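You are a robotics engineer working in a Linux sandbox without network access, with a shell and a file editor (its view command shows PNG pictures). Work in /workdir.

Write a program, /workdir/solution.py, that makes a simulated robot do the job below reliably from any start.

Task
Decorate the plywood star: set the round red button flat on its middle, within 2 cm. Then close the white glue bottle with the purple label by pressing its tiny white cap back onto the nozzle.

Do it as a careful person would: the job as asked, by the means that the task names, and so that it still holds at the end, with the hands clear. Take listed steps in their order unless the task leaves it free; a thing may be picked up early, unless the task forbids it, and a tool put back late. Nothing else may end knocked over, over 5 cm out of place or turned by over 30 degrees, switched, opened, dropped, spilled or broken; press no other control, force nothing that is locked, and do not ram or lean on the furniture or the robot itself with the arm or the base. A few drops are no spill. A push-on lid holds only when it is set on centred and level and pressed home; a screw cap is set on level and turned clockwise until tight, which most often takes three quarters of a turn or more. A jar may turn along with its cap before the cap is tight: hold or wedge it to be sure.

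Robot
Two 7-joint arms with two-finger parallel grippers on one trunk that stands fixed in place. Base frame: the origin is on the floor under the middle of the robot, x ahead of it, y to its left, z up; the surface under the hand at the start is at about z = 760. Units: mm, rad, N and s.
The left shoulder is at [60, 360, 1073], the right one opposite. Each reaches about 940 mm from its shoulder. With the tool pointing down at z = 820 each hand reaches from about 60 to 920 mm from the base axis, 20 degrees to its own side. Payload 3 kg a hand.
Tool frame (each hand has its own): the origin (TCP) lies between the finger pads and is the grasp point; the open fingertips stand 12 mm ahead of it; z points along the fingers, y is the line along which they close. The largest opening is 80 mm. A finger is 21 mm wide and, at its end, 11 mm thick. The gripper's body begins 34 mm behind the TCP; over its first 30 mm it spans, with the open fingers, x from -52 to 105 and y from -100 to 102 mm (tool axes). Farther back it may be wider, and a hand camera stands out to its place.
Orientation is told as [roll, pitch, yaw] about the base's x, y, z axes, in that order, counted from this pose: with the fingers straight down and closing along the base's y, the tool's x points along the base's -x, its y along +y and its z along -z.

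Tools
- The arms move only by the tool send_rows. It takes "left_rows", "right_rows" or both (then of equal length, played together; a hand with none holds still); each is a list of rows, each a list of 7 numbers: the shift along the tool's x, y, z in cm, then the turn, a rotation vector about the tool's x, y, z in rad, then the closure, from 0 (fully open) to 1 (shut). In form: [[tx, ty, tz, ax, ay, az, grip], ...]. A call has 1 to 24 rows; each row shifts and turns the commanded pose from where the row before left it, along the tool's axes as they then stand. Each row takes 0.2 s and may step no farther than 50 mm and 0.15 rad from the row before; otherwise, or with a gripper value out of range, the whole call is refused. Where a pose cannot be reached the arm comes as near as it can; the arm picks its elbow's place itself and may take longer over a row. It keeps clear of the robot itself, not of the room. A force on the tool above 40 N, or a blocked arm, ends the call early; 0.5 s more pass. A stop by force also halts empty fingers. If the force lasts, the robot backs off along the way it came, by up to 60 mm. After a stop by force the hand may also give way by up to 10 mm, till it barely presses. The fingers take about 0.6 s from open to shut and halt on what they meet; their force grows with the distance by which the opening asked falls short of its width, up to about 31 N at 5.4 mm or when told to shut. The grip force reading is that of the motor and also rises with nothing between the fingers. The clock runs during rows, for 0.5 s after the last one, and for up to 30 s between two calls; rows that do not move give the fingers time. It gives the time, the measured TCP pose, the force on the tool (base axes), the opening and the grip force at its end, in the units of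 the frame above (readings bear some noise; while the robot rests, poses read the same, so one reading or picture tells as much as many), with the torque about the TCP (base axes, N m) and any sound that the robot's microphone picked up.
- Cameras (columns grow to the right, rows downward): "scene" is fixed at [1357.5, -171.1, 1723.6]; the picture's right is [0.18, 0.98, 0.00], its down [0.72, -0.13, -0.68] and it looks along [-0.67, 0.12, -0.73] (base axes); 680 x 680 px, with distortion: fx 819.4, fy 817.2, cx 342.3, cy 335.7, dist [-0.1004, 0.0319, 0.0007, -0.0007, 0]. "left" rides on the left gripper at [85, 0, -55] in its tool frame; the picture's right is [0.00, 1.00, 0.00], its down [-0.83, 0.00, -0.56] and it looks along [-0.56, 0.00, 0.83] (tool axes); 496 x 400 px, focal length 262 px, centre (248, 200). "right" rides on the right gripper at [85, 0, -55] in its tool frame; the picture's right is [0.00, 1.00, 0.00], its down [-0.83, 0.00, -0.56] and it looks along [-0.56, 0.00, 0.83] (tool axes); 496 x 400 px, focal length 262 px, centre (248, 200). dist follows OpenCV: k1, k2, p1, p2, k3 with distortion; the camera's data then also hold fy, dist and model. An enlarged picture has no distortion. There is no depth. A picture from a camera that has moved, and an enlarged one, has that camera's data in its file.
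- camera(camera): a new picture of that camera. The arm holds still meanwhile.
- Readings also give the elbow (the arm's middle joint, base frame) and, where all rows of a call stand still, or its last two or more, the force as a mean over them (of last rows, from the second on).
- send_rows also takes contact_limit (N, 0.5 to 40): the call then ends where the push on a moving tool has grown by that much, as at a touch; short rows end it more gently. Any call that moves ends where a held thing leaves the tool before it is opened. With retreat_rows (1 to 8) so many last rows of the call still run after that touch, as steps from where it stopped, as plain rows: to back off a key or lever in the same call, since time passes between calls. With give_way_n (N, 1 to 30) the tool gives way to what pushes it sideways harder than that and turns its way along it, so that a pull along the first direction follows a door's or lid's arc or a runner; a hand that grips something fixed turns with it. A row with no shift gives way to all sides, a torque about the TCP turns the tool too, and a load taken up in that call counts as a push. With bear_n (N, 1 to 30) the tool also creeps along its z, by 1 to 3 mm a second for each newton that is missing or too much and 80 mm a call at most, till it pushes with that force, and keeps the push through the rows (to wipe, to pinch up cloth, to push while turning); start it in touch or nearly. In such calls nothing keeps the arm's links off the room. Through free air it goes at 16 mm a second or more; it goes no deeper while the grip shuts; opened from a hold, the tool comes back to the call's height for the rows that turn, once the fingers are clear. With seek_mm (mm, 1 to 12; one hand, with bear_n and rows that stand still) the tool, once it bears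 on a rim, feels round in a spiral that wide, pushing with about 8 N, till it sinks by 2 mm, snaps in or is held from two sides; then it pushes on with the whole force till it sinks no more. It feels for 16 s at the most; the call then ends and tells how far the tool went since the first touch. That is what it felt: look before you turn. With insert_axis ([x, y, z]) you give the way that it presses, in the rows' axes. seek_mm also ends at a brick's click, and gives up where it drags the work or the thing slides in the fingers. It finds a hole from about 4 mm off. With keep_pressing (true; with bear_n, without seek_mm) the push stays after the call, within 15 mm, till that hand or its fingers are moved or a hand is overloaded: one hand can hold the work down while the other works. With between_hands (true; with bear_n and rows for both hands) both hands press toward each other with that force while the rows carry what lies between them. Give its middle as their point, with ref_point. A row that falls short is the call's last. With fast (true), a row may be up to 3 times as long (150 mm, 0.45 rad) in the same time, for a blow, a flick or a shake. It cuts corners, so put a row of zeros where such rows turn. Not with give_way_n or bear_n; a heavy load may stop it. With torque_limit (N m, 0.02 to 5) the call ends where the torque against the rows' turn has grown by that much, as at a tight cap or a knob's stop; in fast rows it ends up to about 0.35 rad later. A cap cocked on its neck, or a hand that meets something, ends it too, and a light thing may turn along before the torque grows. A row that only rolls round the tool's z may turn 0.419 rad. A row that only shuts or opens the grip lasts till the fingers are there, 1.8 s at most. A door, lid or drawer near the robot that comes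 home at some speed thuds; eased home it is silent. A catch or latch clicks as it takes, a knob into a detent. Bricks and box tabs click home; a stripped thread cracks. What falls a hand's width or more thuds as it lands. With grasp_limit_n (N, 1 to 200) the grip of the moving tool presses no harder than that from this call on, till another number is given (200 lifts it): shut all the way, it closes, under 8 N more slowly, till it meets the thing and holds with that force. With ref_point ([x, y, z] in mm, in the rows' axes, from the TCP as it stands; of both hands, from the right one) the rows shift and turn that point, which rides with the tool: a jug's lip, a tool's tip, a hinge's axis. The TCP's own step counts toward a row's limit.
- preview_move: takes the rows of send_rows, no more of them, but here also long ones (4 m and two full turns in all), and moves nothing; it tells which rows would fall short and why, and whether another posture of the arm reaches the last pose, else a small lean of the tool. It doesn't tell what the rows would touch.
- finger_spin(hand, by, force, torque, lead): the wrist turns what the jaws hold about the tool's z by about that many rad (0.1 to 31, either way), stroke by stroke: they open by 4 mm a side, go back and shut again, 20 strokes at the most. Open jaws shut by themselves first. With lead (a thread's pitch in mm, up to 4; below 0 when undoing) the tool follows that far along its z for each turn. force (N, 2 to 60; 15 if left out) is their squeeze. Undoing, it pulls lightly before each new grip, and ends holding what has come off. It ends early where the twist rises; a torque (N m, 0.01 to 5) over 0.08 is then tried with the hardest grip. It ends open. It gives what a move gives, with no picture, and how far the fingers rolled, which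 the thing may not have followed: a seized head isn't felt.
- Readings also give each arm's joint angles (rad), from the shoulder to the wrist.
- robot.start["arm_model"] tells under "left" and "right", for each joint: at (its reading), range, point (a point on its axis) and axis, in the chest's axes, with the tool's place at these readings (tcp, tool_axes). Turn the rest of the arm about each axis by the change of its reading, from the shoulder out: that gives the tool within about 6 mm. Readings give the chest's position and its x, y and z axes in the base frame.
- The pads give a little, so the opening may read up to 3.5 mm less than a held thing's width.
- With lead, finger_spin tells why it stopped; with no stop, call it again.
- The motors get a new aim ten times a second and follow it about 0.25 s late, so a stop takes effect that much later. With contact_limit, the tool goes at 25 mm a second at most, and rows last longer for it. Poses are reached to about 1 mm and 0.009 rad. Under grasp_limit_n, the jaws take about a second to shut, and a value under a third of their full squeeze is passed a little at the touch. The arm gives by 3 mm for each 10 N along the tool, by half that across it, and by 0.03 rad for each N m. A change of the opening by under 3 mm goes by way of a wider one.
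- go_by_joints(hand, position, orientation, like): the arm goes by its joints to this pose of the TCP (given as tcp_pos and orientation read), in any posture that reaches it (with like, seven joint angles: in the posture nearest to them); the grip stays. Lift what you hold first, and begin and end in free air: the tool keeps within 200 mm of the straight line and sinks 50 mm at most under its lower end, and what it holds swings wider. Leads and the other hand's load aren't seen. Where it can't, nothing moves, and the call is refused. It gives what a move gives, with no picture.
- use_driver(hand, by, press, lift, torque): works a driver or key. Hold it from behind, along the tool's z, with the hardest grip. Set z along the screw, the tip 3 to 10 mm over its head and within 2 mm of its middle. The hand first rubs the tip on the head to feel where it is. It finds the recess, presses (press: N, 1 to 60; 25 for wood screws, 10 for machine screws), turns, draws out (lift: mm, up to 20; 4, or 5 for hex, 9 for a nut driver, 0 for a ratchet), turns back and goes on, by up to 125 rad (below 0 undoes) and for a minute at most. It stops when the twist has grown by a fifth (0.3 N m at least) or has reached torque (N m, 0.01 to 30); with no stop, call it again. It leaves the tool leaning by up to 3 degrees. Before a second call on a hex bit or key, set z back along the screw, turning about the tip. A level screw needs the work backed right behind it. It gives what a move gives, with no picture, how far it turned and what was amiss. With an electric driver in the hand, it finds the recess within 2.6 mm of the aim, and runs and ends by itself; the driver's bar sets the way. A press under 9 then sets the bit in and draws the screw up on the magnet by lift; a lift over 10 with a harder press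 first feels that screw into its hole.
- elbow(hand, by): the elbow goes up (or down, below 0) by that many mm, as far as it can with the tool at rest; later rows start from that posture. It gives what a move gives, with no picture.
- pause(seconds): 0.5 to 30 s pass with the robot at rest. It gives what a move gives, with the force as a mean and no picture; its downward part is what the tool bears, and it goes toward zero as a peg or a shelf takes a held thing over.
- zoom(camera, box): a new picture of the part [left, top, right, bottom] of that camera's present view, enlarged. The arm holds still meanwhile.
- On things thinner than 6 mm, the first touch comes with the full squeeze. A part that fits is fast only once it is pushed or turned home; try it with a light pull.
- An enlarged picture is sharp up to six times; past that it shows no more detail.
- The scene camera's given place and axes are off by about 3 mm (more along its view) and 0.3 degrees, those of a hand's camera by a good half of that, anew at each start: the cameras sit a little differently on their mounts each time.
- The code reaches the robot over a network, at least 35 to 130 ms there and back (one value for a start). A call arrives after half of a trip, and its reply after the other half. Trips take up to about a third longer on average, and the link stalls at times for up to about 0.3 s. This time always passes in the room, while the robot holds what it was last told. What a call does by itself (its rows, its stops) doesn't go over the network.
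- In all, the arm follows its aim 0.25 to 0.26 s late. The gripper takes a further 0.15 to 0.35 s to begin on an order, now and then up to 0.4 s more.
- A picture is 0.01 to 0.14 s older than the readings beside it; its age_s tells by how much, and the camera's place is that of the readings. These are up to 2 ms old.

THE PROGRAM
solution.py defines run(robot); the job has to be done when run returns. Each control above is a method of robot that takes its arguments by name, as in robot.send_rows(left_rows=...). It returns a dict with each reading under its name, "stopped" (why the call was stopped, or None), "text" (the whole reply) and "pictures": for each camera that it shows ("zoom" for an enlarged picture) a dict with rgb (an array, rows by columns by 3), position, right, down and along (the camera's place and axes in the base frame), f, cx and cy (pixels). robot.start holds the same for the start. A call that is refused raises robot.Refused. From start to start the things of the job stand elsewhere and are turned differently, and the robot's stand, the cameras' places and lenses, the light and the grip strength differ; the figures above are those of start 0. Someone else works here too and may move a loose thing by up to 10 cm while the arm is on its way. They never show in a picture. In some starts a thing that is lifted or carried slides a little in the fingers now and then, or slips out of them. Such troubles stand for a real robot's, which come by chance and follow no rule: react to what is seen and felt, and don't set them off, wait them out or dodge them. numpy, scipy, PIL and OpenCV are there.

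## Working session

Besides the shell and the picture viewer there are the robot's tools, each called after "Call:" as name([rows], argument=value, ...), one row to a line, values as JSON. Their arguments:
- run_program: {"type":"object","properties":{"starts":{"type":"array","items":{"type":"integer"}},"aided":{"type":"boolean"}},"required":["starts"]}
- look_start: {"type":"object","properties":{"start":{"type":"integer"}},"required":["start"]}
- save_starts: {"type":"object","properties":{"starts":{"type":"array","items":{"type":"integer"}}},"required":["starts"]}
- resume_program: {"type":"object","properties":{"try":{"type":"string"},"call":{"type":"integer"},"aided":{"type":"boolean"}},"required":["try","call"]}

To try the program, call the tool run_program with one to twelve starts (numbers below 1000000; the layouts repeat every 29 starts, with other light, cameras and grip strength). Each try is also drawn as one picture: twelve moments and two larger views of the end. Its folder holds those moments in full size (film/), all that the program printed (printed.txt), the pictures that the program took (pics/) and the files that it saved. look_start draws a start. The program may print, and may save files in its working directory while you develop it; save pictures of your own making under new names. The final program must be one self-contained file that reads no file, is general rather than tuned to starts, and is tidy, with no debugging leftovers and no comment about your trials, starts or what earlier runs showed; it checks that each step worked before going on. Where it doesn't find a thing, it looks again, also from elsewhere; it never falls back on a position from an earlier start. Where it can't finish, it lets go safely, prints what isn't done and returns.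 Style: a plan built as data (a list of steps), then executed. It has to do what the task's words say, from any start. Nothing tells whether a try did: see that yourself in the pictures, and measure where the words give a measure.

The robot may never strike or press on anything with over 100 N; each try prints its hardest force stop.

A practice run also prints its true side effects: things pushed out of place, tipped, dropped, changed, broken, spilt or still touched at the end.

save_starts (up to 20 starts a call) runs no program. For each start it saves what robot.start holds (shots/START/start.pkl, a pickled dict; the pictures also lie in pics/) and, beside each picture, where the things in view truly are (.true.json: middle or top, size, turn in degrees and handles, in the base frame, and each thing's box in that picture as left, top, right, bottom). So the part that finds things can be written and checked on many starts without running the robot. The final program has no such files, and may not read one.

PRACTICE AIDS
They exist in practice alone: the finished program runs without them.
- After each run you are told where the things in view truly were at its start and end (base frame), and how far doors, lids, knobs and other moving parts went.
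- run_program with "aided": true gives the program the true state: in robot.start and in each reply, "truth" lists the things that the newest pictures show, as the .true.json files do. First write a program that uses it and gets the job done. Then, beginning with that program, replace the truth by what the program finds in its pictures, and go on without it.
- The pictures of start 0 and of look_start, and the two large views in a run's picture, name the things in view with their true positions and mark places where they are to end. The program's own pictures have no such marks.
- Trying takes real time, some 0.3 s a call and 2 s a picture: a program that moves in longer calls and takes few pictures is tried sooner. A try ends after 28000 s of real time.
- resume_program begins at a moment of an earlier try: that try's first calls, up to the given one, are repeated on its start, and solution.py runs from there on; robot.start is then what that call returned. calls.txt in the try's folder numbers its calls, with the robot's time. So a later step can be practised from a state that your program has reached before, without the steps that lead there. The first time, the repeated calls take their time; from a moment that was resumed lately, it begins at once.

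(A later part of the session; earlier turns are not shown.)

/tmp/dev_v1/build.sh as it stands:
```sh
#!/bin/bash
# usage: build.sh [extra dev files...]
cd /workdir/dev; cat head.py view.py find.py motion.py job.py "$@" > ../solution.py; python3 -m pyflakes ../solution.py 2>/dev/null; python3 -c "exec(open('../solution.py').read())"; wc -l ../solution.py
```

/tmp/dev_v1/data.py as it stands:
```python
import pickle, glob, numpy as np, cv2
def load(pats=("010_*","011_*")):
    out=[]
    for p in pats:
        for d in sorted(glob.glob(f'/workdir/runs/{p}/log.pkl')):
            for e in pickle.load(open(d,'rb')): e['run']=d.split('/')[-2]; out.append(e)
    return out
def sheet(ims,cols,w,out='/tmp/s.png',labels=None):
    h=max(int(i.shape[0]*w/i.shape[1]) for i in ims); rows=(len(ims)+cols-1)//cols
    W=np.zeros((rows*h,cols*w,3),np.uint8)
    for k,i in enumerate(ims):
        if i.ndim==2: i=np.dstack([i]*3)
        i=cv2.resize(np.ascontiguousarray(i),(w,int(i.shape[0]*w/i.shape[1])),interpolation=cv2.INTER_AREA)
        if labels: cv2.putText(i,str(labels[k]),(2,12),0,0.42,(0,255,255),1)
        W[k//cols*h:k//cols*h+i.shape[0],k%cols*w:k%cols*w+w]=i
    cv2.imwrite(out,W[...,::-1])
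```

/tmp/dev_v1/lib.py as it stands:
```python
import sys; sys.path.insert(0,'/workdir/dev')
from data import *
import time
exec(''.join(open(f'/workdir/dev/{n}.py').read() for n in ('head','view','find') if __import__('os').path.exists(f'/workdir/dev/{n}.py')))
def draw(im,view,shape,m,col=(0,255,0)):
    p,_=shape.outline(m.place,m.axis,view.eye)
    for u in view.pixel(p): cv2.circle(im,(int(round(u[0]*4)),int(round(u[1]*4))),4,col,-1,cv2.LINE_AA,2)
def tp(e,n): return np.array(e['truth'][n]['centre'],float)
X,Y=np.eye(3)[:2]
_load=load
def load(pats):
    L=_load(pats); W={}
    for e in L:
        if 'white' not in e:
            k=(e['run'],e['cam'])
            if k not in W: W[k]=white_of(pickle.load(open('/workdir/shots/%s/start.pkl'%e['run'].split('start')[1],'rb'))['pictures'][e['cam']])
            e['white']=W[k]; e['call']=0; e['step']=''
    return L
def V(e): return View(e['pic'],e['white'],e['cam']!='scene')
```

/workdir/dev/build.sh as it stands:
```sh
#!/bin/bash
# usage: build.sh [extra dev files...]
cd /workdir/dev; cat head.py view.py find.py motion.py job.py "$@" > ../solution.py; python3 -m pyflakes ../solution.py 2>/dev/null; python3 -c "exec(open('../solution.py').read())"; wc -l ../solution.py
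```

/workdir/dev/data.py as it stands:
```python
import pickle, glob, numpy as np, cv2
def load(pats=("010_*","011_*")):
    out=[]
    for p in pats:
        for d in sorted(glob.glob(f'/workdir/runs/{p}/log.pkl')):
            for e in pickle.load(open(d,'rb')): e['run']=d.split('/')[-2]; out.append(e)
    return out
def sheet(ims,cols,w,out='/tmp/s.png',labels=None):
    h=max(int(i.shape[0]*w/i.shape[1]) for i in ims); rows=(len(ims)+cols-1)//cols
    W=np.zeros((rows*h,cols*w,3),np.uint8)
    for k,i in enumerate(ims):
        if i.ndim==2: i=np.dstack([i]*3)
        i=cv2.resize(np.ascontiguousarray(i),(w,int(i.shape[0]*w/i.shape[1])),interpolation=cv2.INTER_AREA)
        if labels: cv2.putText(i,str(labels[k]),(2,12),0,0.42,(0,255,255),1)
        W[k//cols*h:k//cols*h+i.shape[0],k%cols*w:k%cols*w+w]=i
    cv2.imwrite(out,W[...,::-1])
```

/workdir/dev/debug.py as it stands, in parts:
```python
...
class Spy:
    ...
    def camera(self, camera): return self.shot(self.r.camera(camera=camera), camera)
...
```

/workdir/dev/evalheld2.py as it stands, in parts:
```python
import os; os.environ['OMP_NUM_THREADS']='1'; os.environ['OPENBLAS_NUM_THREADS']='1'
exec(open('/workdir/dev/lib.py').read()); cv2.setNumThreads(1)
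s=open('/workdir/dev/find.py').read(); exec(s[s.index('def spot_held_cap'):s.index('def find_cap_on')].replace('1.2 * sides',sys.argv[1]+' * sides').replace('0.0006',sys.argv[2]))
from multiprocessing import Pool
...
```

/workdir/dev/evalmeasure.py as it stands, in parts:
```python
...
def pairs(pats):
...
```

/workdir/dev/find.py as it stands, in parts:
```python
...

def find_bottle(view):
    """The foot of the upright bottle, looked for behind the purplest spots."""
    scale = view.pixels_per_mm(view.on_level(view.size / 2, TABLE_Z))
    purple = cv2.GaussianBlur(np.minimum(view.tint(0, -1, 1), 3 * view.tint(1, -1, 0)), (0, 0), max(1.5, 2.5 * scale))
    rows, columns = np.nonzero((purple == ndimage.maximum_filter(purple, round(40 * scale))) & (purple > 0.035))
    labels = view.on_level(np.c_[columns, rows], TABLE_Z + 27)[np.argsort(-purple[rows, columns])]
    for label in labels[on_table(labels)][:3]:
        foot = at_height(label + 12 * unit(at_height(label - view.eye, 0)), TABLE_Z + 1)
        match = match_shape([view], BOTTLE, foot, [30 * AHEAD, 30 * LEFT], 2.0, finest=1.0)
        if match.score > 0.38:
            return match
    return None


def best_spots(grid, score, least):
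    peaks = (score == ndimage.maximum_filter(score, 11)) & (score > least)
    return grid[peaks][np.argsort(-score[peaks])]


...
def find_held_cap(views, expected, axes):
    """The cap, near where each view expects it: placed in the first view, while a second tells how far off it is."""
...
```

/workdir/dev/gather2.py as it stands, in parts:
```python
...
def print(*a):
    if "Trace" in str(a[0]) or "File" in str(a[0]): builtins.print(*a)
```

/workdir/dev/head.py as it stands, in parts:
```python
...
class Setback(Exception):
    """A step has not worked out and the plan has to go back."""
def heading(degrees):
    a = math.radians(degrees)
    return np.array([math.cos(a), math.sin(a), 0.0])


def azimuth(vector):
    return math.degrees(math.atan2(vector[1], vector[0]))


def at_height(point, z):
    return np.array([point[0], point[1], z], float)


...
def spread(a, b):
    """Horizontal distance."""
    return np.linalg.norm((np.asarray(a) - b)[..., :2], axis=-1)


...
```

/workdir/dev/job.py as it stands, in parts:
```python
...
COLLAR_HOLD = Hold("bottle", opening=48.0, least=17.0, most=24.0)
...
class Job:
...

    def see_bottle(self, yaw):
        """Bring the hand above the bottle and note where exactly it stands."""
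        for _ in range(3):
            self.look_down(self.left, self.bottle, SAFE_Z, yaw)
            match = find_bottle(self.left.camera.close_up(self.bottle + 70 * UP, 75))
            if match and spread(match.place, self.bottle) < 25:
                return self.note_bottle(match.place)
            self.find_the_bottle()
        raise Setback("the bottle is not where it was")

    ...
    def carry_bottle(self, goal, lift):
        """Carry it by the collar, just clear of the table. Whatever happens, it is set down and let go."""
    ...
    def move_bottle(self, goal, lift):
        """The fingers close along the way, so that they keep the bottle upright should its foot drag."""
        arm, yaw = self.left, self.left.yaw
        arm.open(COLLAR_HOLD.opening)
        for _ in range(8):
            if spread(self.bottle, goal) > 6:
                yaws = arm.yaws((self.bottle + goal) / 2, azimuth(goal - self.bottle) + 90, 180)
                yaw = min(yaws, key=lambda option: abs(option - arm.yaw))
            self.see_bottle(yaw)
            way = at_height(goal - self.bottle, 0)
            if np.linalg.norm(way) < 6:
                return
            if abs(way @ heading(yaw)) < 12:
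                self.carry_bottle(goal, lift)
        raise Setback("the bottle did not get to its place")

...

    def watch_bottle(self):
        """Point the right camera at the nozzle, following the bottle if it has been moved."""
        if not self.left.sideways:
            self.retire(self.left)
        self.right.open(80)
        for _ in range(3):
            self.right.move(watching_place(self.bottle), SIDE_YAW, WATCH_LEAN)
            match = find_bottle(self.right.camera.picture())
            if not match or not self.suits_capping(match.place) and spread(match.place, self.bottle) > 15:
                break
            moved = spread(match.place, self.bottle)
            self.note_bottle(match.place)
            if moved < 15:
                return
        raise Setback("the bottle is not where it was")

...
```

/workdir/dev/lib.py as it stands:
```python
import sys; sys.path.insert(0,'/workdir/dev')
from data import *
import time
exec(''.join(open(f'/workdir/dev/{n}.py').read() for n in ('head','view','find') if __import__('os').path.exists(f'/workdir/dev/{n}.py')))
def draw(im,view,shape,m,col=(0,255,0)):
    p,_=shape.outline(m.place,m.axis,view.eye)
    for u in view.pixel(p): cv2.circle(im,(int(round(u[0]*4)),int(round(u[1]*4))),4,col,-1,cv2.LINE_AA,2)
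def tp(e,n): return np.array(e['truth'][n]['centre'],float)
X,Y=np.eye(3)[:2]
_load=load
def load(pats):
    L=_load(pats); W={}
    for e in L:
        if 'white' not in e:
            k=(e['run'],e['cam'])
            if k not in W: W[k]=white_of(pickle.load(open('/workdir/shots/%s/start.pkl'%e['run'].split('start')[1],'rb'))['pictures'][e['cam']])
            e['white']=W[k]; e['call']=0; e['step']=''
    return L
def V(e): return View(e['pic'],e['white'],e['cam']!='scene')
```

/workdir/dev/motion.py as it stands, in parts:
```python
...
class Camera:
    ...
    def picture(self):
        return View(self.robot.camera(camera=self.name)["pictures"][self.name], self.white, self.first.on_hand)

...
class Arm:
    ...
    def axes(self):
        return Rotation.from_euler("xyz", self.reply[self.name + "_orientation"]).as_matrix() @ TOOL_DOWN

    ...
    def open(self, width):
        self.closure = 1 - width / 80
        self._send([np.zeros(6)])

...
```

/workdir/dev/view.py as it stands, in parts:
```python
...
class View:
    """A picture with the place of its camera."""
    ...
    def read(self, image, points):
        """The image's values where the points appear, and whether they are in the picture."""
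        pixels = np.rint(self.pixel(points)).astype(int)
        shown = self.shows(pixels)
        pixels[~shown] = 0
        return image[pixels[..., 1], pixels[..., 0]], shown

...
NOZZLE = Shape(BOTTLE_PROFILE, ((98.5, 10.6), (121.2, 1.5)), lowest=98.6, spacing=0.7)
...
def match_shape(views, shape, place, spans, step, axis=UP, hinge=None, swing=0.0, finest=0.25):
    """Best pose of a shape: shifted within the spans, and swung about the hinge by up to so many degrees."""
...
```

View /tmp/s.png

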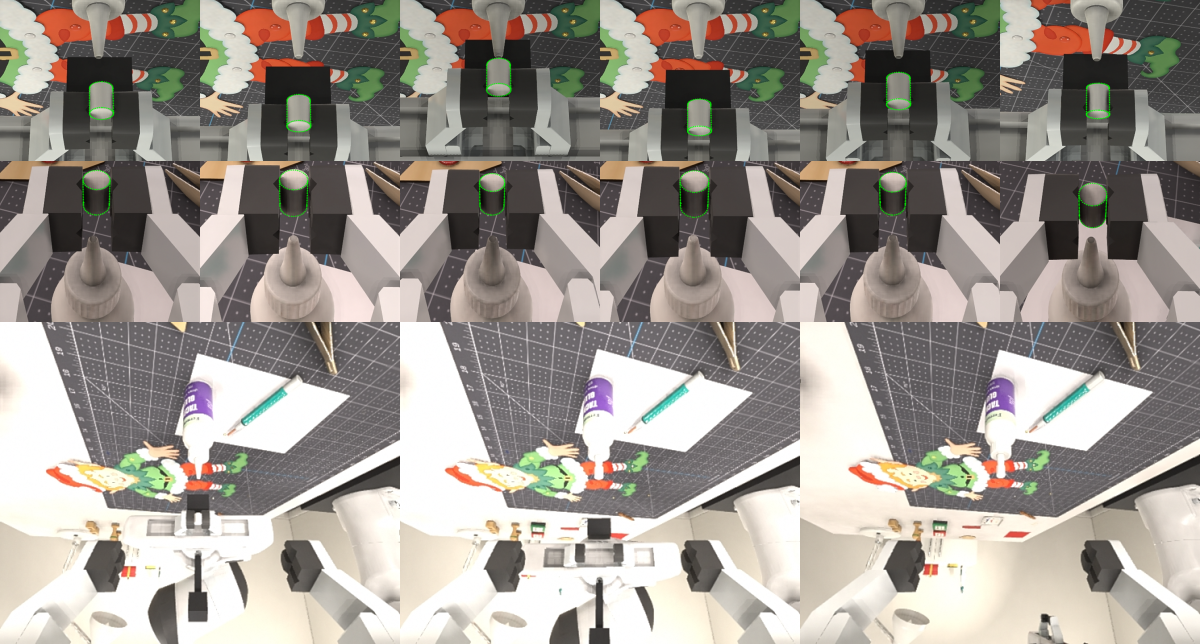

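```bash
cd /workdir && cat > /tmp/bs.py <<'E'
import os; os.environ['OMP_NUM_THREADS']='1'; os.environ['OPENBLAS_NUM_THREADS']='1'
exec(open('/workdir/dev/lib.py').read()); cv2.setNumThreads(1)
s=open('/workdir/dev/find.py').read(); exec(s[s.index('def find_bottle'):s.index('def best_spots')].replace('0.38','0.0'))
from multiprocessing import Pool
def one(d):
    out={}
    for e in load((d.split('/')[-2],)):
        if e['tag'] in('watch_bottle','see_bottle','sights') and (e['tag']!='sights' or 'bottle' in e['step']):
            m=find_bottle(V(e)); out.setdefault(e['tag'],[]).append(round(float(m.score),2) if m else None)
    return d[-12:-8],out
with Pool(2) as p:
    for r in p.map(one,sorted(glob.glob('/workdir/runs/028_*/log.pkl')+glob.glob('/workdir/runs/034_*/log.pkl'))): print(r[0],{k:(min(x or 0 for x in v),max(x or 0 for x in v)) for k,v in r[1].items()})
E
python3 /tmp/bs.py
```

```text
t101 {'sights': (0.48, 0.48), 'see_bottle': (0.64, 0.74), 'watch_bottle': (0.6, 0.64)}
t102 {'sights': (0.47, 0.47), 'see_bottle': (0.65, 0.8), 'watch_bottle': (0.65, 0.67)}
t103 {'sights': (0.43, 0.43), 'see_bottle': (0.64, 0.73), 'watch_bottle': (0.49, 0.58)}
t104 {'sights': (0.44, 0.44), 'see_bottle': (0.67, 0.71), 'watch_bottle': (0.58, 0.64)}
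t105 {'sights': (0.55, 0.55), 'see_bottle': (0.64, 0.74), 'watch_bottle': (0.56, 0.61)}
t106 {'sights': (0.53, 0.53), 'see_bottle': (0.57, 0.75), 'watch_bottle': (0.58, 0.62)}
t107 {'sights': (0.48, 0.48), 'see_bottle': (0.64, 0.69), 'watch_bottle': (0.61, 0.63)}
t108 {'sights': (0.44, 0.45), 'see_bottle': (0.53, 0.75), 'watch_bottle': (0.6, 0.64)}
t109 {'sights': (0.46, 0.46), 'see_bottle': (0.64, 0.72), 'watch_bottle': (0.61, 0.64)}
t110 {'sights': (0.53, 0.53), 'see_bottle': (0.65, 0.76), 'watch_bottle': (0.61, 0.62)}
t111 {'sights': (0.53, 0.53), 'see_bottle': (0.61, 0.75), 'watch_bottle': (0.55, 0.62)}
t112 {'sights': (0.48, 0.48), 'see_bottle': (0.66, 0.71), 'watch_bottle': (0.57, 0.63)}
t113 {'sights': (0.52, 0.52), 'see_bottle': (0.65, 0.88), 'watch_bottle': (0.57, 0.64)}
t114 {'sights': (0.47, 0.47), 'see_bottle': (0.63, 0.74), 'watch_bottle': (0.53, 0.56)}
t115 {'sights': (0.48, 0.48), 'see_bottle': (0.63, 0.73), 'watch_bottle': (0.57, 0.64)}
t116 {'sights': (0.49, 0.49), 'see_bottle': (0.67, 0.75), 'watch_bottle': (0.55, 0.6)}
t117 {'sights': (0.44, 0.51), 'see_bottle': (0.65, 0.76), 'watch_bottle': (0.35, 0.43)}
t118 {'sights': (0.43, 0.51), 'see_bottle': (0.64, 0.81), 'watch_bottle': (0.58, 0.65)}
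t119 {'sights': (0.53, 0.53), 'see_bottle': (0.57, 0.73), 'watch_bottle': (0.59, 0.62)}
t120 {'sights': (0.46, 0.46), 'see_bottle': (0.63, 0.74), 'watch_bottle': (0.65, 0.71)}
```

```bash
cd /workdir && python3 - <<'E'
p='/workdir/dev/find.py'; s=open(p).read()
s=s.replace("def find_bottle(view):","def find_bottle(view, least=0.38):").replace("if match.score > 0.38:","if match.score > least:"); open(p,'w').write(s)
p='/workdir/dev/job.py'; s=open(p).read()
s=s.replace("match = find_bottle(self.right.camera.picture())","match = find_bottle(self.right.camera.picture(), least=0.25)"); open(p,'w').write(s)
E
cat > /tmp/ex.py <<'E'
import os; os.environ['OMP_NUM_THREADS']='1'; os.environ['OPENBLAS_NUM_THREADS']='1'
exec(open('/workdir/dev/lib.py').read()); cv2.setNumThreads(1)
from multiprocessing import Pool
P=list({g[0]['run']:g for g in pickle.load(open('/tmp/pairs.pkl','rb'))}.values())
def one(i):
    g=P[i]; tcp,axes,w=g[0]['pose']['left']; guess=at_height(tcp+7*axes[:,2],762); out=[]; ref=None
    lv=[int(np.percentile(e['pic']['rgb'].min(axis=2),95)) for e in g]
    for gain in (1,1.2,1.45):
        vs=[View(dict(e['pic'],rgb=np.uint8((e['pic']['rgb']*float(gain)).clip(0,255))),e['white']) for e in g]
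        n=[match_shape([v],NOZZLE,guess,[14*heading(195),14*heading(105)],0.8) for v in vs]
        s=n[0].place-n[1].place; vs[1].eye+=s; nom=tcp+7*axes[:,2]
        cap=find_held_cap(vs,[nom,nom+s],axes); rel=cap.place-n[0].place if cap else np.full(3,99.)
        ref=rel if ref is None else ref
        out.append(f"{n[0].score:.2f} {n[1].score:.2f} e{spread(rel,ref):.1f}")
    return g[0]['run'][-3:],lv,' | '.join(out)
with Pool(2) as p:
    for r in p.map(one,range(len(P))): print(*r)
E
python3 /tmp/ex.py
```

```text
101 [211, 206] 0.54 0.46 e0.0 | 0.54 0.45 e0.0 | 0.51 0.35 e0.1
102 [193, 208] 0.60 0.36 e0.0 | 0.61 0.36 e0.2 | 0.58 0.29 e0.2
103 [217, 205] 0.42 0.33 e0.0 | 0.32 0.34 e0.3 | 0.45 0.26 e2.0
104 [195, 181] 0.55 0.40 e0.0 | 0.55 0.41 e0.1 | 0.55 0.37 e0.1
105 [222, 211] 0.65 0.38 e0.0 | 0.64 0.38 e0.0 | 0.61 0.32 e0.0
106 [187, 193] 0.60 0.49 e0.0 | 0.60 0.49 e0.0 | 0.61 0.47 e0.0
107 [194, 210] 0.58 0.45 e0.0 | 0.58 0.45 e0.0 | 0.58 0.41 e6.1
108 [233, 187] 0.66 0.40 e0.0 | 0.61 0.41 e0.0 | 0.55 0.41 e0.1
109 [200, 195] 0.64 0.33 e0.0 | 0.64 0.33 e0.1 | 0.63 0.30 e0.5
110 [209, 233] 0.62 0.34 e0.0 | 0.62 0.32 e0.0 | 0.55 0.27 e0.3
111 [201, 192] 0.59 0.45 e0.0 | 0.59 0.45 e0.0 | 0.59 0.44 e0.2
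112 [189, 186] 0.53 0.35 e0.0 | 0.53 0.35 e0.0 | 0.54 0.33 e0.3
113 [179, 166] 0.54 0.39 e0.0 | 0.54 0.38 e0.0 | 0.54 0.38 e0.4
114 [235, 219] 0.47 0.34 e0.0 | 0.47 0.30 e0.6 | 0.48 0.25 e0.3
115 [226, 207] 0.64 0.41 e0.0 | 0.55 0.40 e0.1 | 0.53 0.35 e0.2
116 [188, 185] 0.50 0.44 e0.0 | 0.52 0.44 e0.0 | 0.41 0.45 e0.2
117 [236, 179] 0.58 0.39 e0.0 | 0.58 0.39 e0.4 | 0.57 0.39 e0.4
118 [201, 172] 0.61 0.34 e0.0 | 0.61 0.34 e0.0 | 0.59 0.35 e0.0
119 [185, 205] 0.58 0.32 e0.0 | 0.58 0.32 e0.9 | 0.57 0.30 e0.3
120 [206, 226] 0.60 0.45 e0.0 | 0.61 0.45 e0.3 | 0.56 0.33 e0.3
```

```bash
cd /workdir && python3 - <<'E'
p='/workdir/dev/job.py'; s=open(p).read()
old=s[s.index("        arm, yaw = self.left, self.left.yaw\n        arm.open(COLLAR_HOLD.opening)"):s.index('        raise Setback("the bottle did not get to its place")')]
new='''        arm, yaw, near_enough = self.left, self.left.yaw, 6.0
        arm.open(COLLAR_HOLD.opening)
        for _ in range(8):
            if spread(self.bottle, goal) > near_enough:
                yaws = arm.yaws((self.bottle + goal) / 2, azimuth(goal - self.bottle) + 90, 180)
                yaw = min(yaws, key=lambda option: abs(option - arm.yaw))
            self.see_bottle(yaw)
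            if spread(self.bottle, goal) < near_enough:
                return
            if abs((goal - self.bottle) @ heading(yaw)) < 12:
                self.carry_bottle(goal, lift)
                near_enough = 11.0
'''
s=s.replace(old,new); open(p,'w').write(s)
E
dev/build.sh debug.py; awk 'length > 120 {print FILENAME": "FNR": "length}' dev/{head,view,find,motion,job}.py
```

```text
1586 ../solution.py
```

Call:
run_program(starts=[111,121,122,123,124,125,126,127,128,129,130,131], aided=false)

```text
start 111: the program ran to its end; ended at 232 s after 142 calls; force stops 0; side effects: none; picture: runs/035_start111/film.png
truly, at the start (base frame, mm): button middle [508.0, -232.0, 762.0], turned -42.0 degrees; plywood star middle [703.0, -38.0, 763.0], turned 99.0 degrees; glue bottle middle [719.0, 129.0, 823.0], turned 60.0 degrees; stud pot middle [522.0, -134.0, 769.0], turned -90.0 degrees; stud pot lid middle [572.0, -189.0, 764.0], turned -90.0 degrees; cutting mat middle [550.0, 250.0, 761.0], turned -90.0 degrees; elf right lower leg middle [561.0, 254.0, 763.0], turned to 0.0 degrees (shut 0.0, open 45.0); tweezers leaf middle [558.0, -23.0, 767.0], turned to -0.0 degrees (shut 0.0, open 5.0); tweezers middle [558.0, -14.0, 767.0], turned -35.0 degrees; elf left lower leg middle [530.0, 349.0, 763.0], turned to -0.0 degrees (shut 0.0, open -45.0); elf right thigh middle [616.0, 279.0, 763.0], turned to 0.0 degrees (shut 0.0, open 40.0); white card middle [559.0, 106.0, 762.0]; pick-up tool middle [562.0, 91.0, 768.0], turned -20.0 degrees; gift tag middle [570.0, -285.0, 761.0], turned -84.0 degrees; elf left thigh middle [595.0, 351.0, 763.0], turned to -0.0 degrees (shut 0.0, open -40.0); pick-up tool cap middle [544.0, 40.0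, 768.0], turned -20.0 degrees
truly, at the end (base frame, mm): button middle [708.0, -37.0, 767.0], turned -41.0 degrees; plywood star middle [703.0, -38.0, 763.0], turned 99.0 degrees; glue bottle middle [718.0, 129.0, 823.0], turned 60.0 degrees; embossing folder middle [584.0, -430.0, 822.0], turned to -0.0 degrees (shut 0.0, open 100.0); press bed middle [595.0, -430.0, 816.0], slid to 0.0 (shut 0.0, open 172.0); eraser middle [360.0, -540.0, 766.0], turned -20.0 degrees; ball stylus middle [426.0, 558.0, 767.0], turned -128.0 degrees; pencil middle [295.0, -430.0, 764.0], turned -82.0 degrees; press crank middle [680.0, -453.0, 848.0], turned to 0.0 degrees (shut 0.0, open 1080.0); elf left lower leg middle [530.0, 349.0, 763.0], turned to -0.0 degrees (shut 0.0, open -45.0); elf left thigh middle [595.0, 351.0, 763.0], turned to -0.0 degrees (shut 0.0, open -40.0); embossing press middle [680.0, -430.0, 818.0], turned -90.0 degrees; gift tag middle [570.0, -285.0, 761.0], turned -84.0 degrees; elf left forearm middle [654.0, 436.0, 763.0], turned to -0.0 degrees (shut 0.0, open -80.0); cutting mat middle [550.0, 250.0, 761.0], turned -90.0 degrees; elf right lower leg middle [561.0, 254.0, 763.0], turned to 0.0 degrees (shut 0.0, open 45.0)
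truly, parts that move: elf right lower leg turns from 0 (shut) to 45 (open) degrees: 0 at the start, 0 to 0 on the way, 0 at the end; tweezers leaf turns from 0 (shut) to 5 (open) degrees: -0 at the start, -0 to -0 on the way, -0 at the end; elf left lower leg turns from 0 (shut) to -45 (open) degrees: -0 at the start, -0 to -0 on the way, -0 at the end; elf right thigh turns from 0 (shut) to 40 (open) degrees: 0 at the start, 0 to 0 on the way, 0 at the end; elf left thigh turns from 0 (shut) to -40 (open) degrees: -0 at the start, -0 to -0 on the way, -0 at the end; elf left forearm turns from 0 (shut) to -80 (open) degrees: -0 at the start, -0 to -0 on the way, -0 at the end; postal scale tare button slides from 0 (shut) to 2 (open) mm: -0 at the start, -0 to -0 on the way, -0 at the end; embossing folder turns from 0 (shut) to 100 (open) degrees: -0 at the start, -0 to -0 on the way, -0 at the end
The button lies on the star.
The glue bottle is closed.

start 121: the program ran to its end; ended at 269 s after 170 calls; force stops 0; side effects: none; picture: runs/035_start121/film.png
truly, at the start (base frame, mm): button middle [589.0, -145.0, 762.0], turned -37.0 degrees; plywood star middle [766.0, -43.0, 763.0], turned -100.0 degrees; glue bottle middle [719.0, 129.0, 823.0], turned 60.0 degrees; elf right thigh middle [616.0, 279.0, 763.0], turned to 0.0 degrees (shut 0.0, open 40.0); elf left thigh middle [595.0, 351.0, 763.0], turned to -0.0 degrees (shut 0.0, open -40.0); elf right lower leg middle [561.0, 254.0, 763.0], turned to 0.0 degrees (shut 0.0, open 45.0); cutting mat middle [550.0, 250.0, 761.0], turned -90.0 degrees; elf right forearm middle [698.0, 242.0, 763.0], turned to 0.0 degrees (shut 0.0, open 80.0); elf left lower leg middle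 [530.0, 349.0, 763.0], turned to -0.0 degrees (shut 0.0, open -45.0); elf right upper arm middle [731.0, 287.0, 763.0], turned to 0.0 degrees (shut 0.0, open 60.0); elf left upper arm middle [704.0, 409.0, 763.0], turned to 0.0 degrees (shut 0.0, open -60.0); elf left forearm middle [654.0, 436.0, 763.0], turned to -0.0 degrees (shut 0.0, open -80.0); paper elf middle [752.0, 358.0, 764.0], turned -90.0 degrees; glue cap middle [742.0, 136.0, 766.0], turned -70.0 degrees; white card middle [559.0, 106.0, 762.0]; pick-up tool middle [562.0, 91.0, 768.0], turned -20.0 degrees
truly, at the end (base frame, mm): button middle [762.0, -44.0, 767.0], turned -66.0 degrees; plywood star middle [766.0, -43.0, 763.0], turned -100.0 degrees; glue bottle middle [716.0, 124.0, 823.0], turned 61.0 degrees; embossing folder middle [584.0, -430.0, 822.0], turned to -0.0 degrees (shut 0.0, open 100.0); press bed middle [595.0, -430.0, 816.0], slid to 0.0 (shut 0.0, open 172.0); ball stylus middle [426.0, 558.0, 767.0], turned -128.0 degrees; eraser middle [360.0, -540.0, 766.0], turned -20.0 degrees; elf left lower leg middle [530.0, 349.0, 763.0], turned to -0.0 degrees (shut 0.0, open -45.0); press crank middle [680.0, -453.0, 848.0], turned to 0.0 degrees (shut 0.0, open 1080.0); elf left thigh middle [595.0, 351.0, 763.0], turned to -0.0 degrees (shut 0.0, open -40.0); embossing press middle [680.0, -430.0, 818.0], turned -90.0 degrees; elf left forearm middle [654.0, 436.0, 763.0], turned to -0.0 degrees (shut 0.0, open -80.0); gift tag middle [570.0, -285.0, 761.0], turned -84.0 degrees; cutting mat middle [550.0, 250.0, 761.0], turned -90.0 degrees; elf right lower leg middle [561.0, 254.0, 763.0], turned to 0.0 degrees (shut 0.0, open 45.0); gem tray middle [520.0, 680.0, 764.0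], turned -86.0 degrees
truly, parts that move: elf right thigh turns from 0 (shut) to 40 (open) degrees: 0 at the start, 0 to 0 on the way, 0 at the end; elf left thigh turns from 0 (shut) to -40 (open) degrees: -0 at the start, -0 to -0 on the way, -0 at the end; elf right lower leg turns from 0 (shut) to 45 (open) degrees: 0 at the start, 0 to 0 on the way, 0 at the end; elf right forearm turns from 0 (shut) to 80 (open) degrees: 0 at the start, 0 to 0 on the way, 0 at the end; elf left lower leg turns from 0 (shut) to -45 (open) degrees: -0 at the start, -0 to -0 on the way, -0 at the end; elf right upper arm turns from 0 (shut) to 60 (open) degrees: 0 at the start, 0 to 0 on the way, 0 at the end; elf left upper arm turns from 0 (shut) to -60 (open) degrees: 0 at the start, 0 to 0 on the way, 0 at the end; elf left forearm turns from 0 (shut) to -80 (open) degrees: -0 at the start, -0 to -0 on the way, -0 at the end
Could not pick up the button: the button is not where it was.
The button lies on the star.
The glue bottle is closed.

start 122: the program ran to its end; ended at 245 s after 148 calls; force stops 0; side effects: none; picture: runs/035_start122/film.png
truly, at the start (base frame, mm): button middle [486.0, -197.0, 762.0], turned 62.0 degrees; plywood star middle [716.0, -39.0, 763.0], turned 81.0 degrees; glue bottle middle [669.0, 129.0, 823.0], turned 60.0 degrees; postal scale tare button middle [701.0, -255.0, 779.0], slid to -0.0 (shut 0.0, open 2.0); stud pot lid middle [522.0, -189.0, 764.0], turned -90.0 degrees; gift tag middle [625.0, -285.0, 761.0], turned -94.0 degrees; postal scale middle [787.0, -200.0, 769.0], turned -90.0 degrees; gift tag middle [520.0, -285.0, 761.0], turned -84.0 degrees; stud pot middle [472.0, -134.0, 769.0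], turned -90.0 degrees; tweezers leaf middle [508.0, -23.0, 767.0], turned to -0.0 degrees (shut 0.0, open 5.0); embossing folder middle [534.0, -430.0, 822.0], turned to -0.0 degrees (shut 0.0, open 100.0); tweezers middle [508.0, -14.0, 767.0], turned -35.0 degrees; press bed middle [545.0, -430.0, 816.0], slid to 0.0 (shut 0.0, open 172.0); embossing press middle [630.0, -430.0, 818.0], turned -90.0 degrees; elf right lower leg middle [511.0, 254.0, 763.0], turned to 0.0 degrees (shut 0.0, open 45.0); elf right thigh middle [566.0, 279.0, 763.0], turned to 0.0 degrees (shut 0.0, open 40.0)
truly, at the end (base frame, mm): button middle [721.0, -44.0, 767.0], turned 63.0 degrees; plywood star middle [716.0, -40.0, 763.0], turned 81.0 degrees; glue bottle middle [666.0, 125.0, 823.0], turned 59.0 degrees; embossing folder middle [534.0, -430.0, 822.0], turned to -0.0 degrees (shut 0.0, open 100.0); press bed middle [545.0, -430.0, 816.0], slid to 0.0 (shut 0.0, open 172.0); press crank middle [630.0, -454.0, 848.0], turned to 0.0 degrees (shut 0.0, open 1080.0); elf left lower leg middle [480.0, 349.0, 763.0], turned to -0.0 degrees (shut 0.0, open -45.0); eraser middle [310.0, -540.0, 766.0], turned -20.0 degrees; embossing press middle [630.0, -430.0, 818.0], turned -90.0 degrees; elf left thigh middle [545.0, 351.0, 763.0], turned to -0.0 degrees (shut 0.0, open -40.0); elf left forearm middle [604.0, 436.0, 763.0], turned to -0.0 degrees (shut 0.0, open -80.0); pencil middle [245.0, -430.0, 764.0], turned -82.0 degrees; gift tag middle [520.0, -285.0, 761.0], turned -84.0 degrees; elf right lower leg middle [511.0, 254.0, 763.0], turned to 0.0 degrees (shut 0.0, open 45.0); cutting mat middle [500.0, 250.0, 761.0], turned -90.0 degrees; elf right thigh middle [566.0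, 279.0, 763.0], turned to 0.0 degrees (shut 0.0, open 40.0)
truly, parts that move: postal scale tare button slides from 0 (shut) to 2 (open) mm: -0 at the start, -0 to -0 on the way, -0 at the end; tweezers leaf turns from 0 (shut) to 5 (open) degrees: -0 at the start, -0 to -0 on the way, -0 at the end; embossing folder turns from 0 (shut) to 100 (open) degrees: -0 at the start, -0 to -0 on the way, -0 at the end; press bed slides from 0 (shut) to 172 (open) mm: 0 at the start, 0 to 0 on the way, 0 at the end; elf right lower leg turns from 0 (shut) to 45 (open) degrees: 0 at the start, 0 to 0 on the way, 0 at the end; elf right thigh turns from 0 (shut) to 40 (open) degrees: 0 at the start, 0 to 0 on the way, 0 at the end; elf left lower leg turns from 0 (shut) to -45 (open) degrees: -0 at the start, -0 to -0 on the way, -0 at the end; elf left thigh turns from 0 (shut) to -40 (open) degrees: -0 at the start, -0 to -0 on the way, -0 at the end
The button lies on the star.
The glue bottle is closed.

start 123: the program ran to its end; ended at 293 s after 172 calls; force stops 0; side effects: none; picture: runs/035_start123/film.png
truly, at the start (base frame, mm): button middle [542.0, -136.0, 762.0], turned 27.0 degrees; plywood star middle [712.0, -6.0, 763.0], turned -5.0 degrees; glue bottle middle [669.0, 129.0, 823.0], turned 60.0 degrees; elf left thigh middle [545.0, 351.0, 763.0], turned to -0.0 degrees (shut 0.0, open -40.0); elf left lower leg middle [480.0, 349.0, 763.0], turned to -0.0 degrees (shut 0.0, open -45.0); elf right thigh middle [566.0, 279.0, 763.0], turned to 0.0 degrees (shut 0.0, open 40.0); elf right lower leg middle [511.0, 254.0, 763.0], turned to 0.0 degrees (shut 0.0, open 45.0); cutting mat middle [500.0, 250.0, 761.0], turned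 -90.0 degrees; elf left forearm middle [604.0, 436.0, 763.0], turned to -0.0 degrees (shut 0.0, open -80.0); elf left upper arm middle [654.0, 409.0, 763.0], turned to 0.0 degrees (shut 0.0, open -60.0); elf right forearm middle [648.0, 242.0, 763.0], turned to 0.0 degrees (shut 0.0, open 80.0); elf right upper arm middle [681.0, 287.0, 763.0], turned to 0.0 degrees (shut 0.0, open 60.0); paper elf middle [702.0, 358.0, 764.0], turned -90.0 degrees; stud pot lid middle [522.0, -189.0, 764.0], turned -90.0 degrees; stud pot middle [472.0, -134.0, 769.0], turned -90.0 degrees; white card middle [509.0, 106.0, 762.0]
truly, at the end (base frame, mm): button middle [713.0, -10.0, 767.0], turned -73.0 degrees; plywood star middle [712.0, -6.0, 763.0], turned -5.0 degrees; glue bottle middle [665.0, 129.0, 823.0], turned 59.0 degrees; embossing folder middle [534.0, -430.0, 822.0], turned to -0.0 degrees (shut 0.0, open 100.0); press bed middle [545.0, -430.0, 816.0], slid to 0.0 (shut 0.0, open 172.0); press crank middle [630.0, -453.0, 848.0], turned to 0.0 degrees (shut 0.0, open 1080.0); elf left lower leg middle [480.0, 349.0, 763.0], turned to -0.0 degrees (shut 0.0, open -45.0); ball stylus middle [376.0, 558.0, 767.0], turned -128.0 degrees; eraser middle [310.0, -540.0, 766.0], turned -20.0 degrees; elf left thigh middle [545.0, 351.0, 763.0], turned to -0.0 degrees (shut 0.0, open -40.0); embossing press middle [630.0, -430.0, 818.0], turned -90.0 degrees; elf left forearm middle [604.0, 436.0, 763.0], turned to -0.0 degrees (shut 0.0, open -80.0); pencil middle [245.0, -430.0, 764.0], turned -82.0 degrees; gift tag middle [520.0, -285.0, 761.0], turned -84.0 degrees; elf right lower leg middle [511.0, 254.0, 763.0], turned to 0.0 degrees (shut 0.0, open 45.0); cutting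 mat middle [500.0, 250.0, 761.0], turned -90.0 degrees
truly, parts that move: elf left thigh turns from 0 (shut) to -40 (open) degrees: -0 at the start, -0 to -0 on the way, -0 at the end; elf left lower leg turns from 0 (shut) to -45 (open) degrees: -0 at the start, -0 to -0 on the way, -0 at the end; elf right thigh turns from 0 (shut) to 40 (open) degrees: 0 at the start, 0 to 0 on the way, 0 at the end; elf right lower leg turns from 0 (shut) to 45 (open) degrees: 0 at the start, 0 to 0 on the way, 0 at the end; elf left forearm turns from 0 (shut) to -80 (open) degrees: -0 at the start, -0 to -0 on the way, -0 at the end; elf left upper arm turns from 0 (shut) to -60 (open) degrees: 0 at the start, 0 to 0 on the way, 0 at the end; elf right forearm turns from 0 (shut) to 80 (open) degrees: 0 at the start, 0 to 0 on the way, 0 at the end; elf right upper arm turns from 0 (shut) to 60 (open) degrees: 0 at the start, 0 to 0 on the way, 0 at the end
The button lies on the star.
The glue bottle is closed.

start 124: the program ran to its end; ended at 295 s after 178 calls; force stops 0; side effects: none; picture: runs/035_start124/film.png
truly, at the start (base frame, mm): button middle [522.0, -145.0, 762.0], turned -131.0 degrees; plywood star middle [807.0, -24.0, 763.0], turned 32.0 degrees; glue bottle middle [769.0, 129.0, 823.0], turned 60.0 degrees; elf left lower leg middle [580.0, 349.0, 763.0], turned to -0.0 degrees (shut 0.0, open -45.0); elf left thigh middle [645.0, 351.0, 763.0], turned to -0.0 degrees (shut 0.0, open -40.0); elf right lower leg middle [611.0, 254.0, 763.0], turned to 0.0 degrees (shut 0.0, open 45.0); cutting mat middle [600.0, 250.0, 761.0], turned -90.0 degrees; elf right thigh middle [666.0, 279.0, 763.0], turned to 0.0 degrees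 (shut 0.0, open 40.0); stud pot lid middle [622.0, -189.0, 764.0], turned -90.0 degrees; elf left forearm middle [704.0, 436.0, 763.0], turned to -0.0 degrees (shut 0.0, open -80.0); stud pot middle [572.0, -134.0, 769.0], turned -90.0 degrees; gift tag middle [620.0, -285.0, 761.0], turned -84.0 degrees; embossing folder middle [634.0, -430.0, 822.0], turned to -0.0 degrees (shut 0.0, open 100.0); elf left upper arm middle [754.0, 409.0, 763.0], turned to 0.0 degrees (shut 0.0, open -60.0); press bed middle [645.0, -430.0, 816.0], slid to 0.0 (shut 0.0, open 172.0); elf right forearm middle [748.0, 242.0, 763.0], turned to 0.0 degrees (shut 0.0, open 80.0)
truly, at the end (base frame, mm): button middle [808.0, -25.0, 767.0], turned -160.0 degrees; plywood star middle [807.0, -24.0, 763.0], turned 32.0 degrees; glue bottle middle [770.0, 124.0, 823.0], turned 60.0 degrees; eraser middle [410.0, -540.0, 766.0], turned -20.0 degrees; pencil middle [345.0, -430.0, 764.0], turned -82.0 degrees; embossing folder middle [634.0, -430.0, 822.0], turned to -0.0 degrees (shut 0.0, open 100.0); ball stylus middle [476.0, 558.0, 767.0], turned -128.0 degrees; press bed middle [645.0, -430.0, 816.0], slid to 0.0 (shut 0.0, open 172.0); elf left lower leg middle [580.0, 349.0, 763.0], turned to -0.0 degrees (shut 0.0, open -45.0); press crank middle [730.0, -454.0, 848.0], turned to 0.0 degrees (shut 0.0, open 1080.0); elf left thigh middle [645.0, 351.0, 763.0], turned to -0.0 degrees (shut 0.0, open -40.0); gift tag middle [620.0, -285.0, 761.0], turned -84.0 degrees; cutting mat middle [600.0, 250.0, 761.0], turned -90.0 degrees; elf right lower leg middle [611.0, 254.0, 763.0], turned to 0.0 degrees (shut 0.0, open 45.0); embossing press middle [730.0, -430.0, 818.0], turned -90.0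 degrees; elf left forearm middle [704.0, 436.0, 763.0], turned to -0.0 degrees (shut 0.0, open -80.0)
truly, parts that move: elf left lower leg turns from 0 (shut) to -45 (open) degrees: -0 at the start, -0 to -0 on the way, -0 at the end; elf left thigh turns from 0 (shut) to -40 (open) degrees: -0 at the start, -0 to -0 on the way, -0 at the end; elf right lower leg turns from 0 (shut) to 45 (open) degrees: 0 at the start, 0 to 0 on the way, 0 at the end; elf right thigh turns from 0 (shut) to 40 (open) degrees: 0 at the start, 0 to 0 on the way, 0 at the end; elf left forearm turns from 0 (shut) to -80 (open) degrees: -0 at the start, -0 to -0 on the way, -0 at the end; embossing folder turns from 0 (shut) to 100 (open) degrees: -0 at the start, -0 to -0 on the way, -0 at the end; elf left upper arm turns from 0 (shut) to -60 (open) degrees: 0 at the start, 0 to 0 on the way, 0 at the end; press bed slides from 0 (shut) to 172 (open) mm: 0 at the start, 0 to 0 on the way, 0 at the end
The button lies on the star.
The glue bottle is closed.

start 125: the program ran to its end; ended at 392 s after 234 calls; force stops 0; side effects: none; picture: runs/035_start125/film.png
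truly, at the start (base frame, mm): button middle [739.0, -206.0, 762.0], turned -102.0 degrees; plywood star middle [772.0, -37.0, 763.0], turned -81.0 degrees; glue bottle middle [769.0, 129.0, 823.0], turned 60.0 degrees; elf right lower leg middle [611.0, 254.0, 763.0], turned to 0.0 degrees (shut 0.0, open 45.0); elf right thigh middle [666.0, 279.0, 763.0], turned to 0.0 degrees (shut 0.0, open 40.0); cutting mat middle [600.0, 250.0, 761.0], turned -90.0 degrees; embossing folder middle [634.0, -430.0, 822.0], turned to -0.0 degrees (shut 0.0, open 100.0); elf left thigh middle [645.0, 351.0, 763.0], turned to -0.0 degrees (shut 0.0, open -40.0); elf left lower leg middle [580.0, 349.0, 763.0], turned to -0.0 degrees (shut 0.0, open -45.0); press bed middle [645.0, -430.0, 816.0], slid to 0.0 (shut 0.0, open 172.0); elf right forearm middle [748.0, 242.0, 763.0], turned to 0.0 degrees (shut 0.0, open 80.0); gift tag middle [620.0, -285.0, 761.0], turned -84.0 degrees; press crank middle [730.0, -454.0, 848.0], turned to 0.0 degrees (shut 0.0, open 1080.0); stud pot lid middle [622.0, -189.0, 764.0], turned -90.0 degrees; elf right upper arm middle [781.0, 287.0, 763.0], turned to 0.0 degrees (shut 0.0, open 60.0); white card middle [609.0, 106.0, 762.0]
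truly, at the end (base frame, mm): button middle [768.0, -39.0, 767.0], turned -73.0 degrees; plywood star middle [772.0, -37.0, 763.0], turned -81.0 degrees; glue bottle middle [767.0, 125.0, 823.0], turned 61.0 degrees; pencil middle [345.0, -430.0, 764.0], turned -82.0 degrees; eraser middle [410.0, -540.0, 766.0], turned -20.0 degrees; embossing folder middle [634.0, -430.0, 822.0], turned to -0.0 degrees (shut 0.0, open 100.0); ball stylus middle [476.0, 558.0, 767.0], turned -128.0 degrees; press bed middle [645.0, -430.0, 816.0], slid to 0.0 (shut 0.0, open 172.0); elf left lower leg middle [580.0, 349.0, 763.0], turned to -0.0 degrees (shut 0.0, open -45.0); press crank middle [730.0, -454.0, 848.0], turned to 0.0 degrees (shut 0.0, open 1080.0); elf left thigh middle [645.0, 351.0, 763.0], turned to -0.0 degrees (shut 0.0, open -40.0); gift tag middle [620.0, -285.0, 761.0], turned -84.0 degrees; cutting mat middle [600.0, 250.0, 761.0], turned -90.0 degrees; elf right lower leg middle [611.0, 254.0, 763.0], turned to 0.0 degrees (shut 0.0, open 45.0); embossing press middle [730.0, -430.0, 818.0], turned -90.0 degrees; elf left forearm middle [704.0, 436.0, 763.0], turned to -0.0 degrees (shut 0.0, open -80.0)
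truly, parts that move: elf right lower leg turns from 0 (shut) to 45 (open) degrees: 0 at the start, 0 to 0 on the way, 0 at the end; elf right thigh turns from 0 (shut) to 40 (open) degrees: 0 at the start, 0 to 0 on the way, 0 at the end; embossing folder turns from 0 (shut) to 100 (open) degrees: -0 at the start, -0 to -0 on the way, -0 at the end; elf left thigh turns from 0 (shut) to -40 (open) degrees: -0 at the start, -0 to -0 on the way, -0 at the end; elf left lower leg turns from 0 (shut) to -45 (open) degrees: -0 at the start, -0 to -0 on the way, -0 at the end; press bed slides from 0 (shut) to 172 (open) mm: 0 at the start, 0 to 0 on the way, 0 at the end; elf right forearm turns from 0 (shut) to 80 (open) degrees: 0 at the start, 0 to 0 on the way, 0 at the end; press crank turns from 0 (shut) to 1080 (open) degrees: 0 at the start, 0 to 0 on the way, 0 at the end
Could not set the button on the star: stopped in row 5 (right hand): the held thing left the tool; the commanded pose is now the measured one.
Could not pick up the button: the fingers missed the button.
The button lies on the star.
The glue bottle is closed.

start 126: the program ran to its end; ended at 294 s after 176 calls; force stops 0; side effects: none; picture: runs/035_start126/film.png
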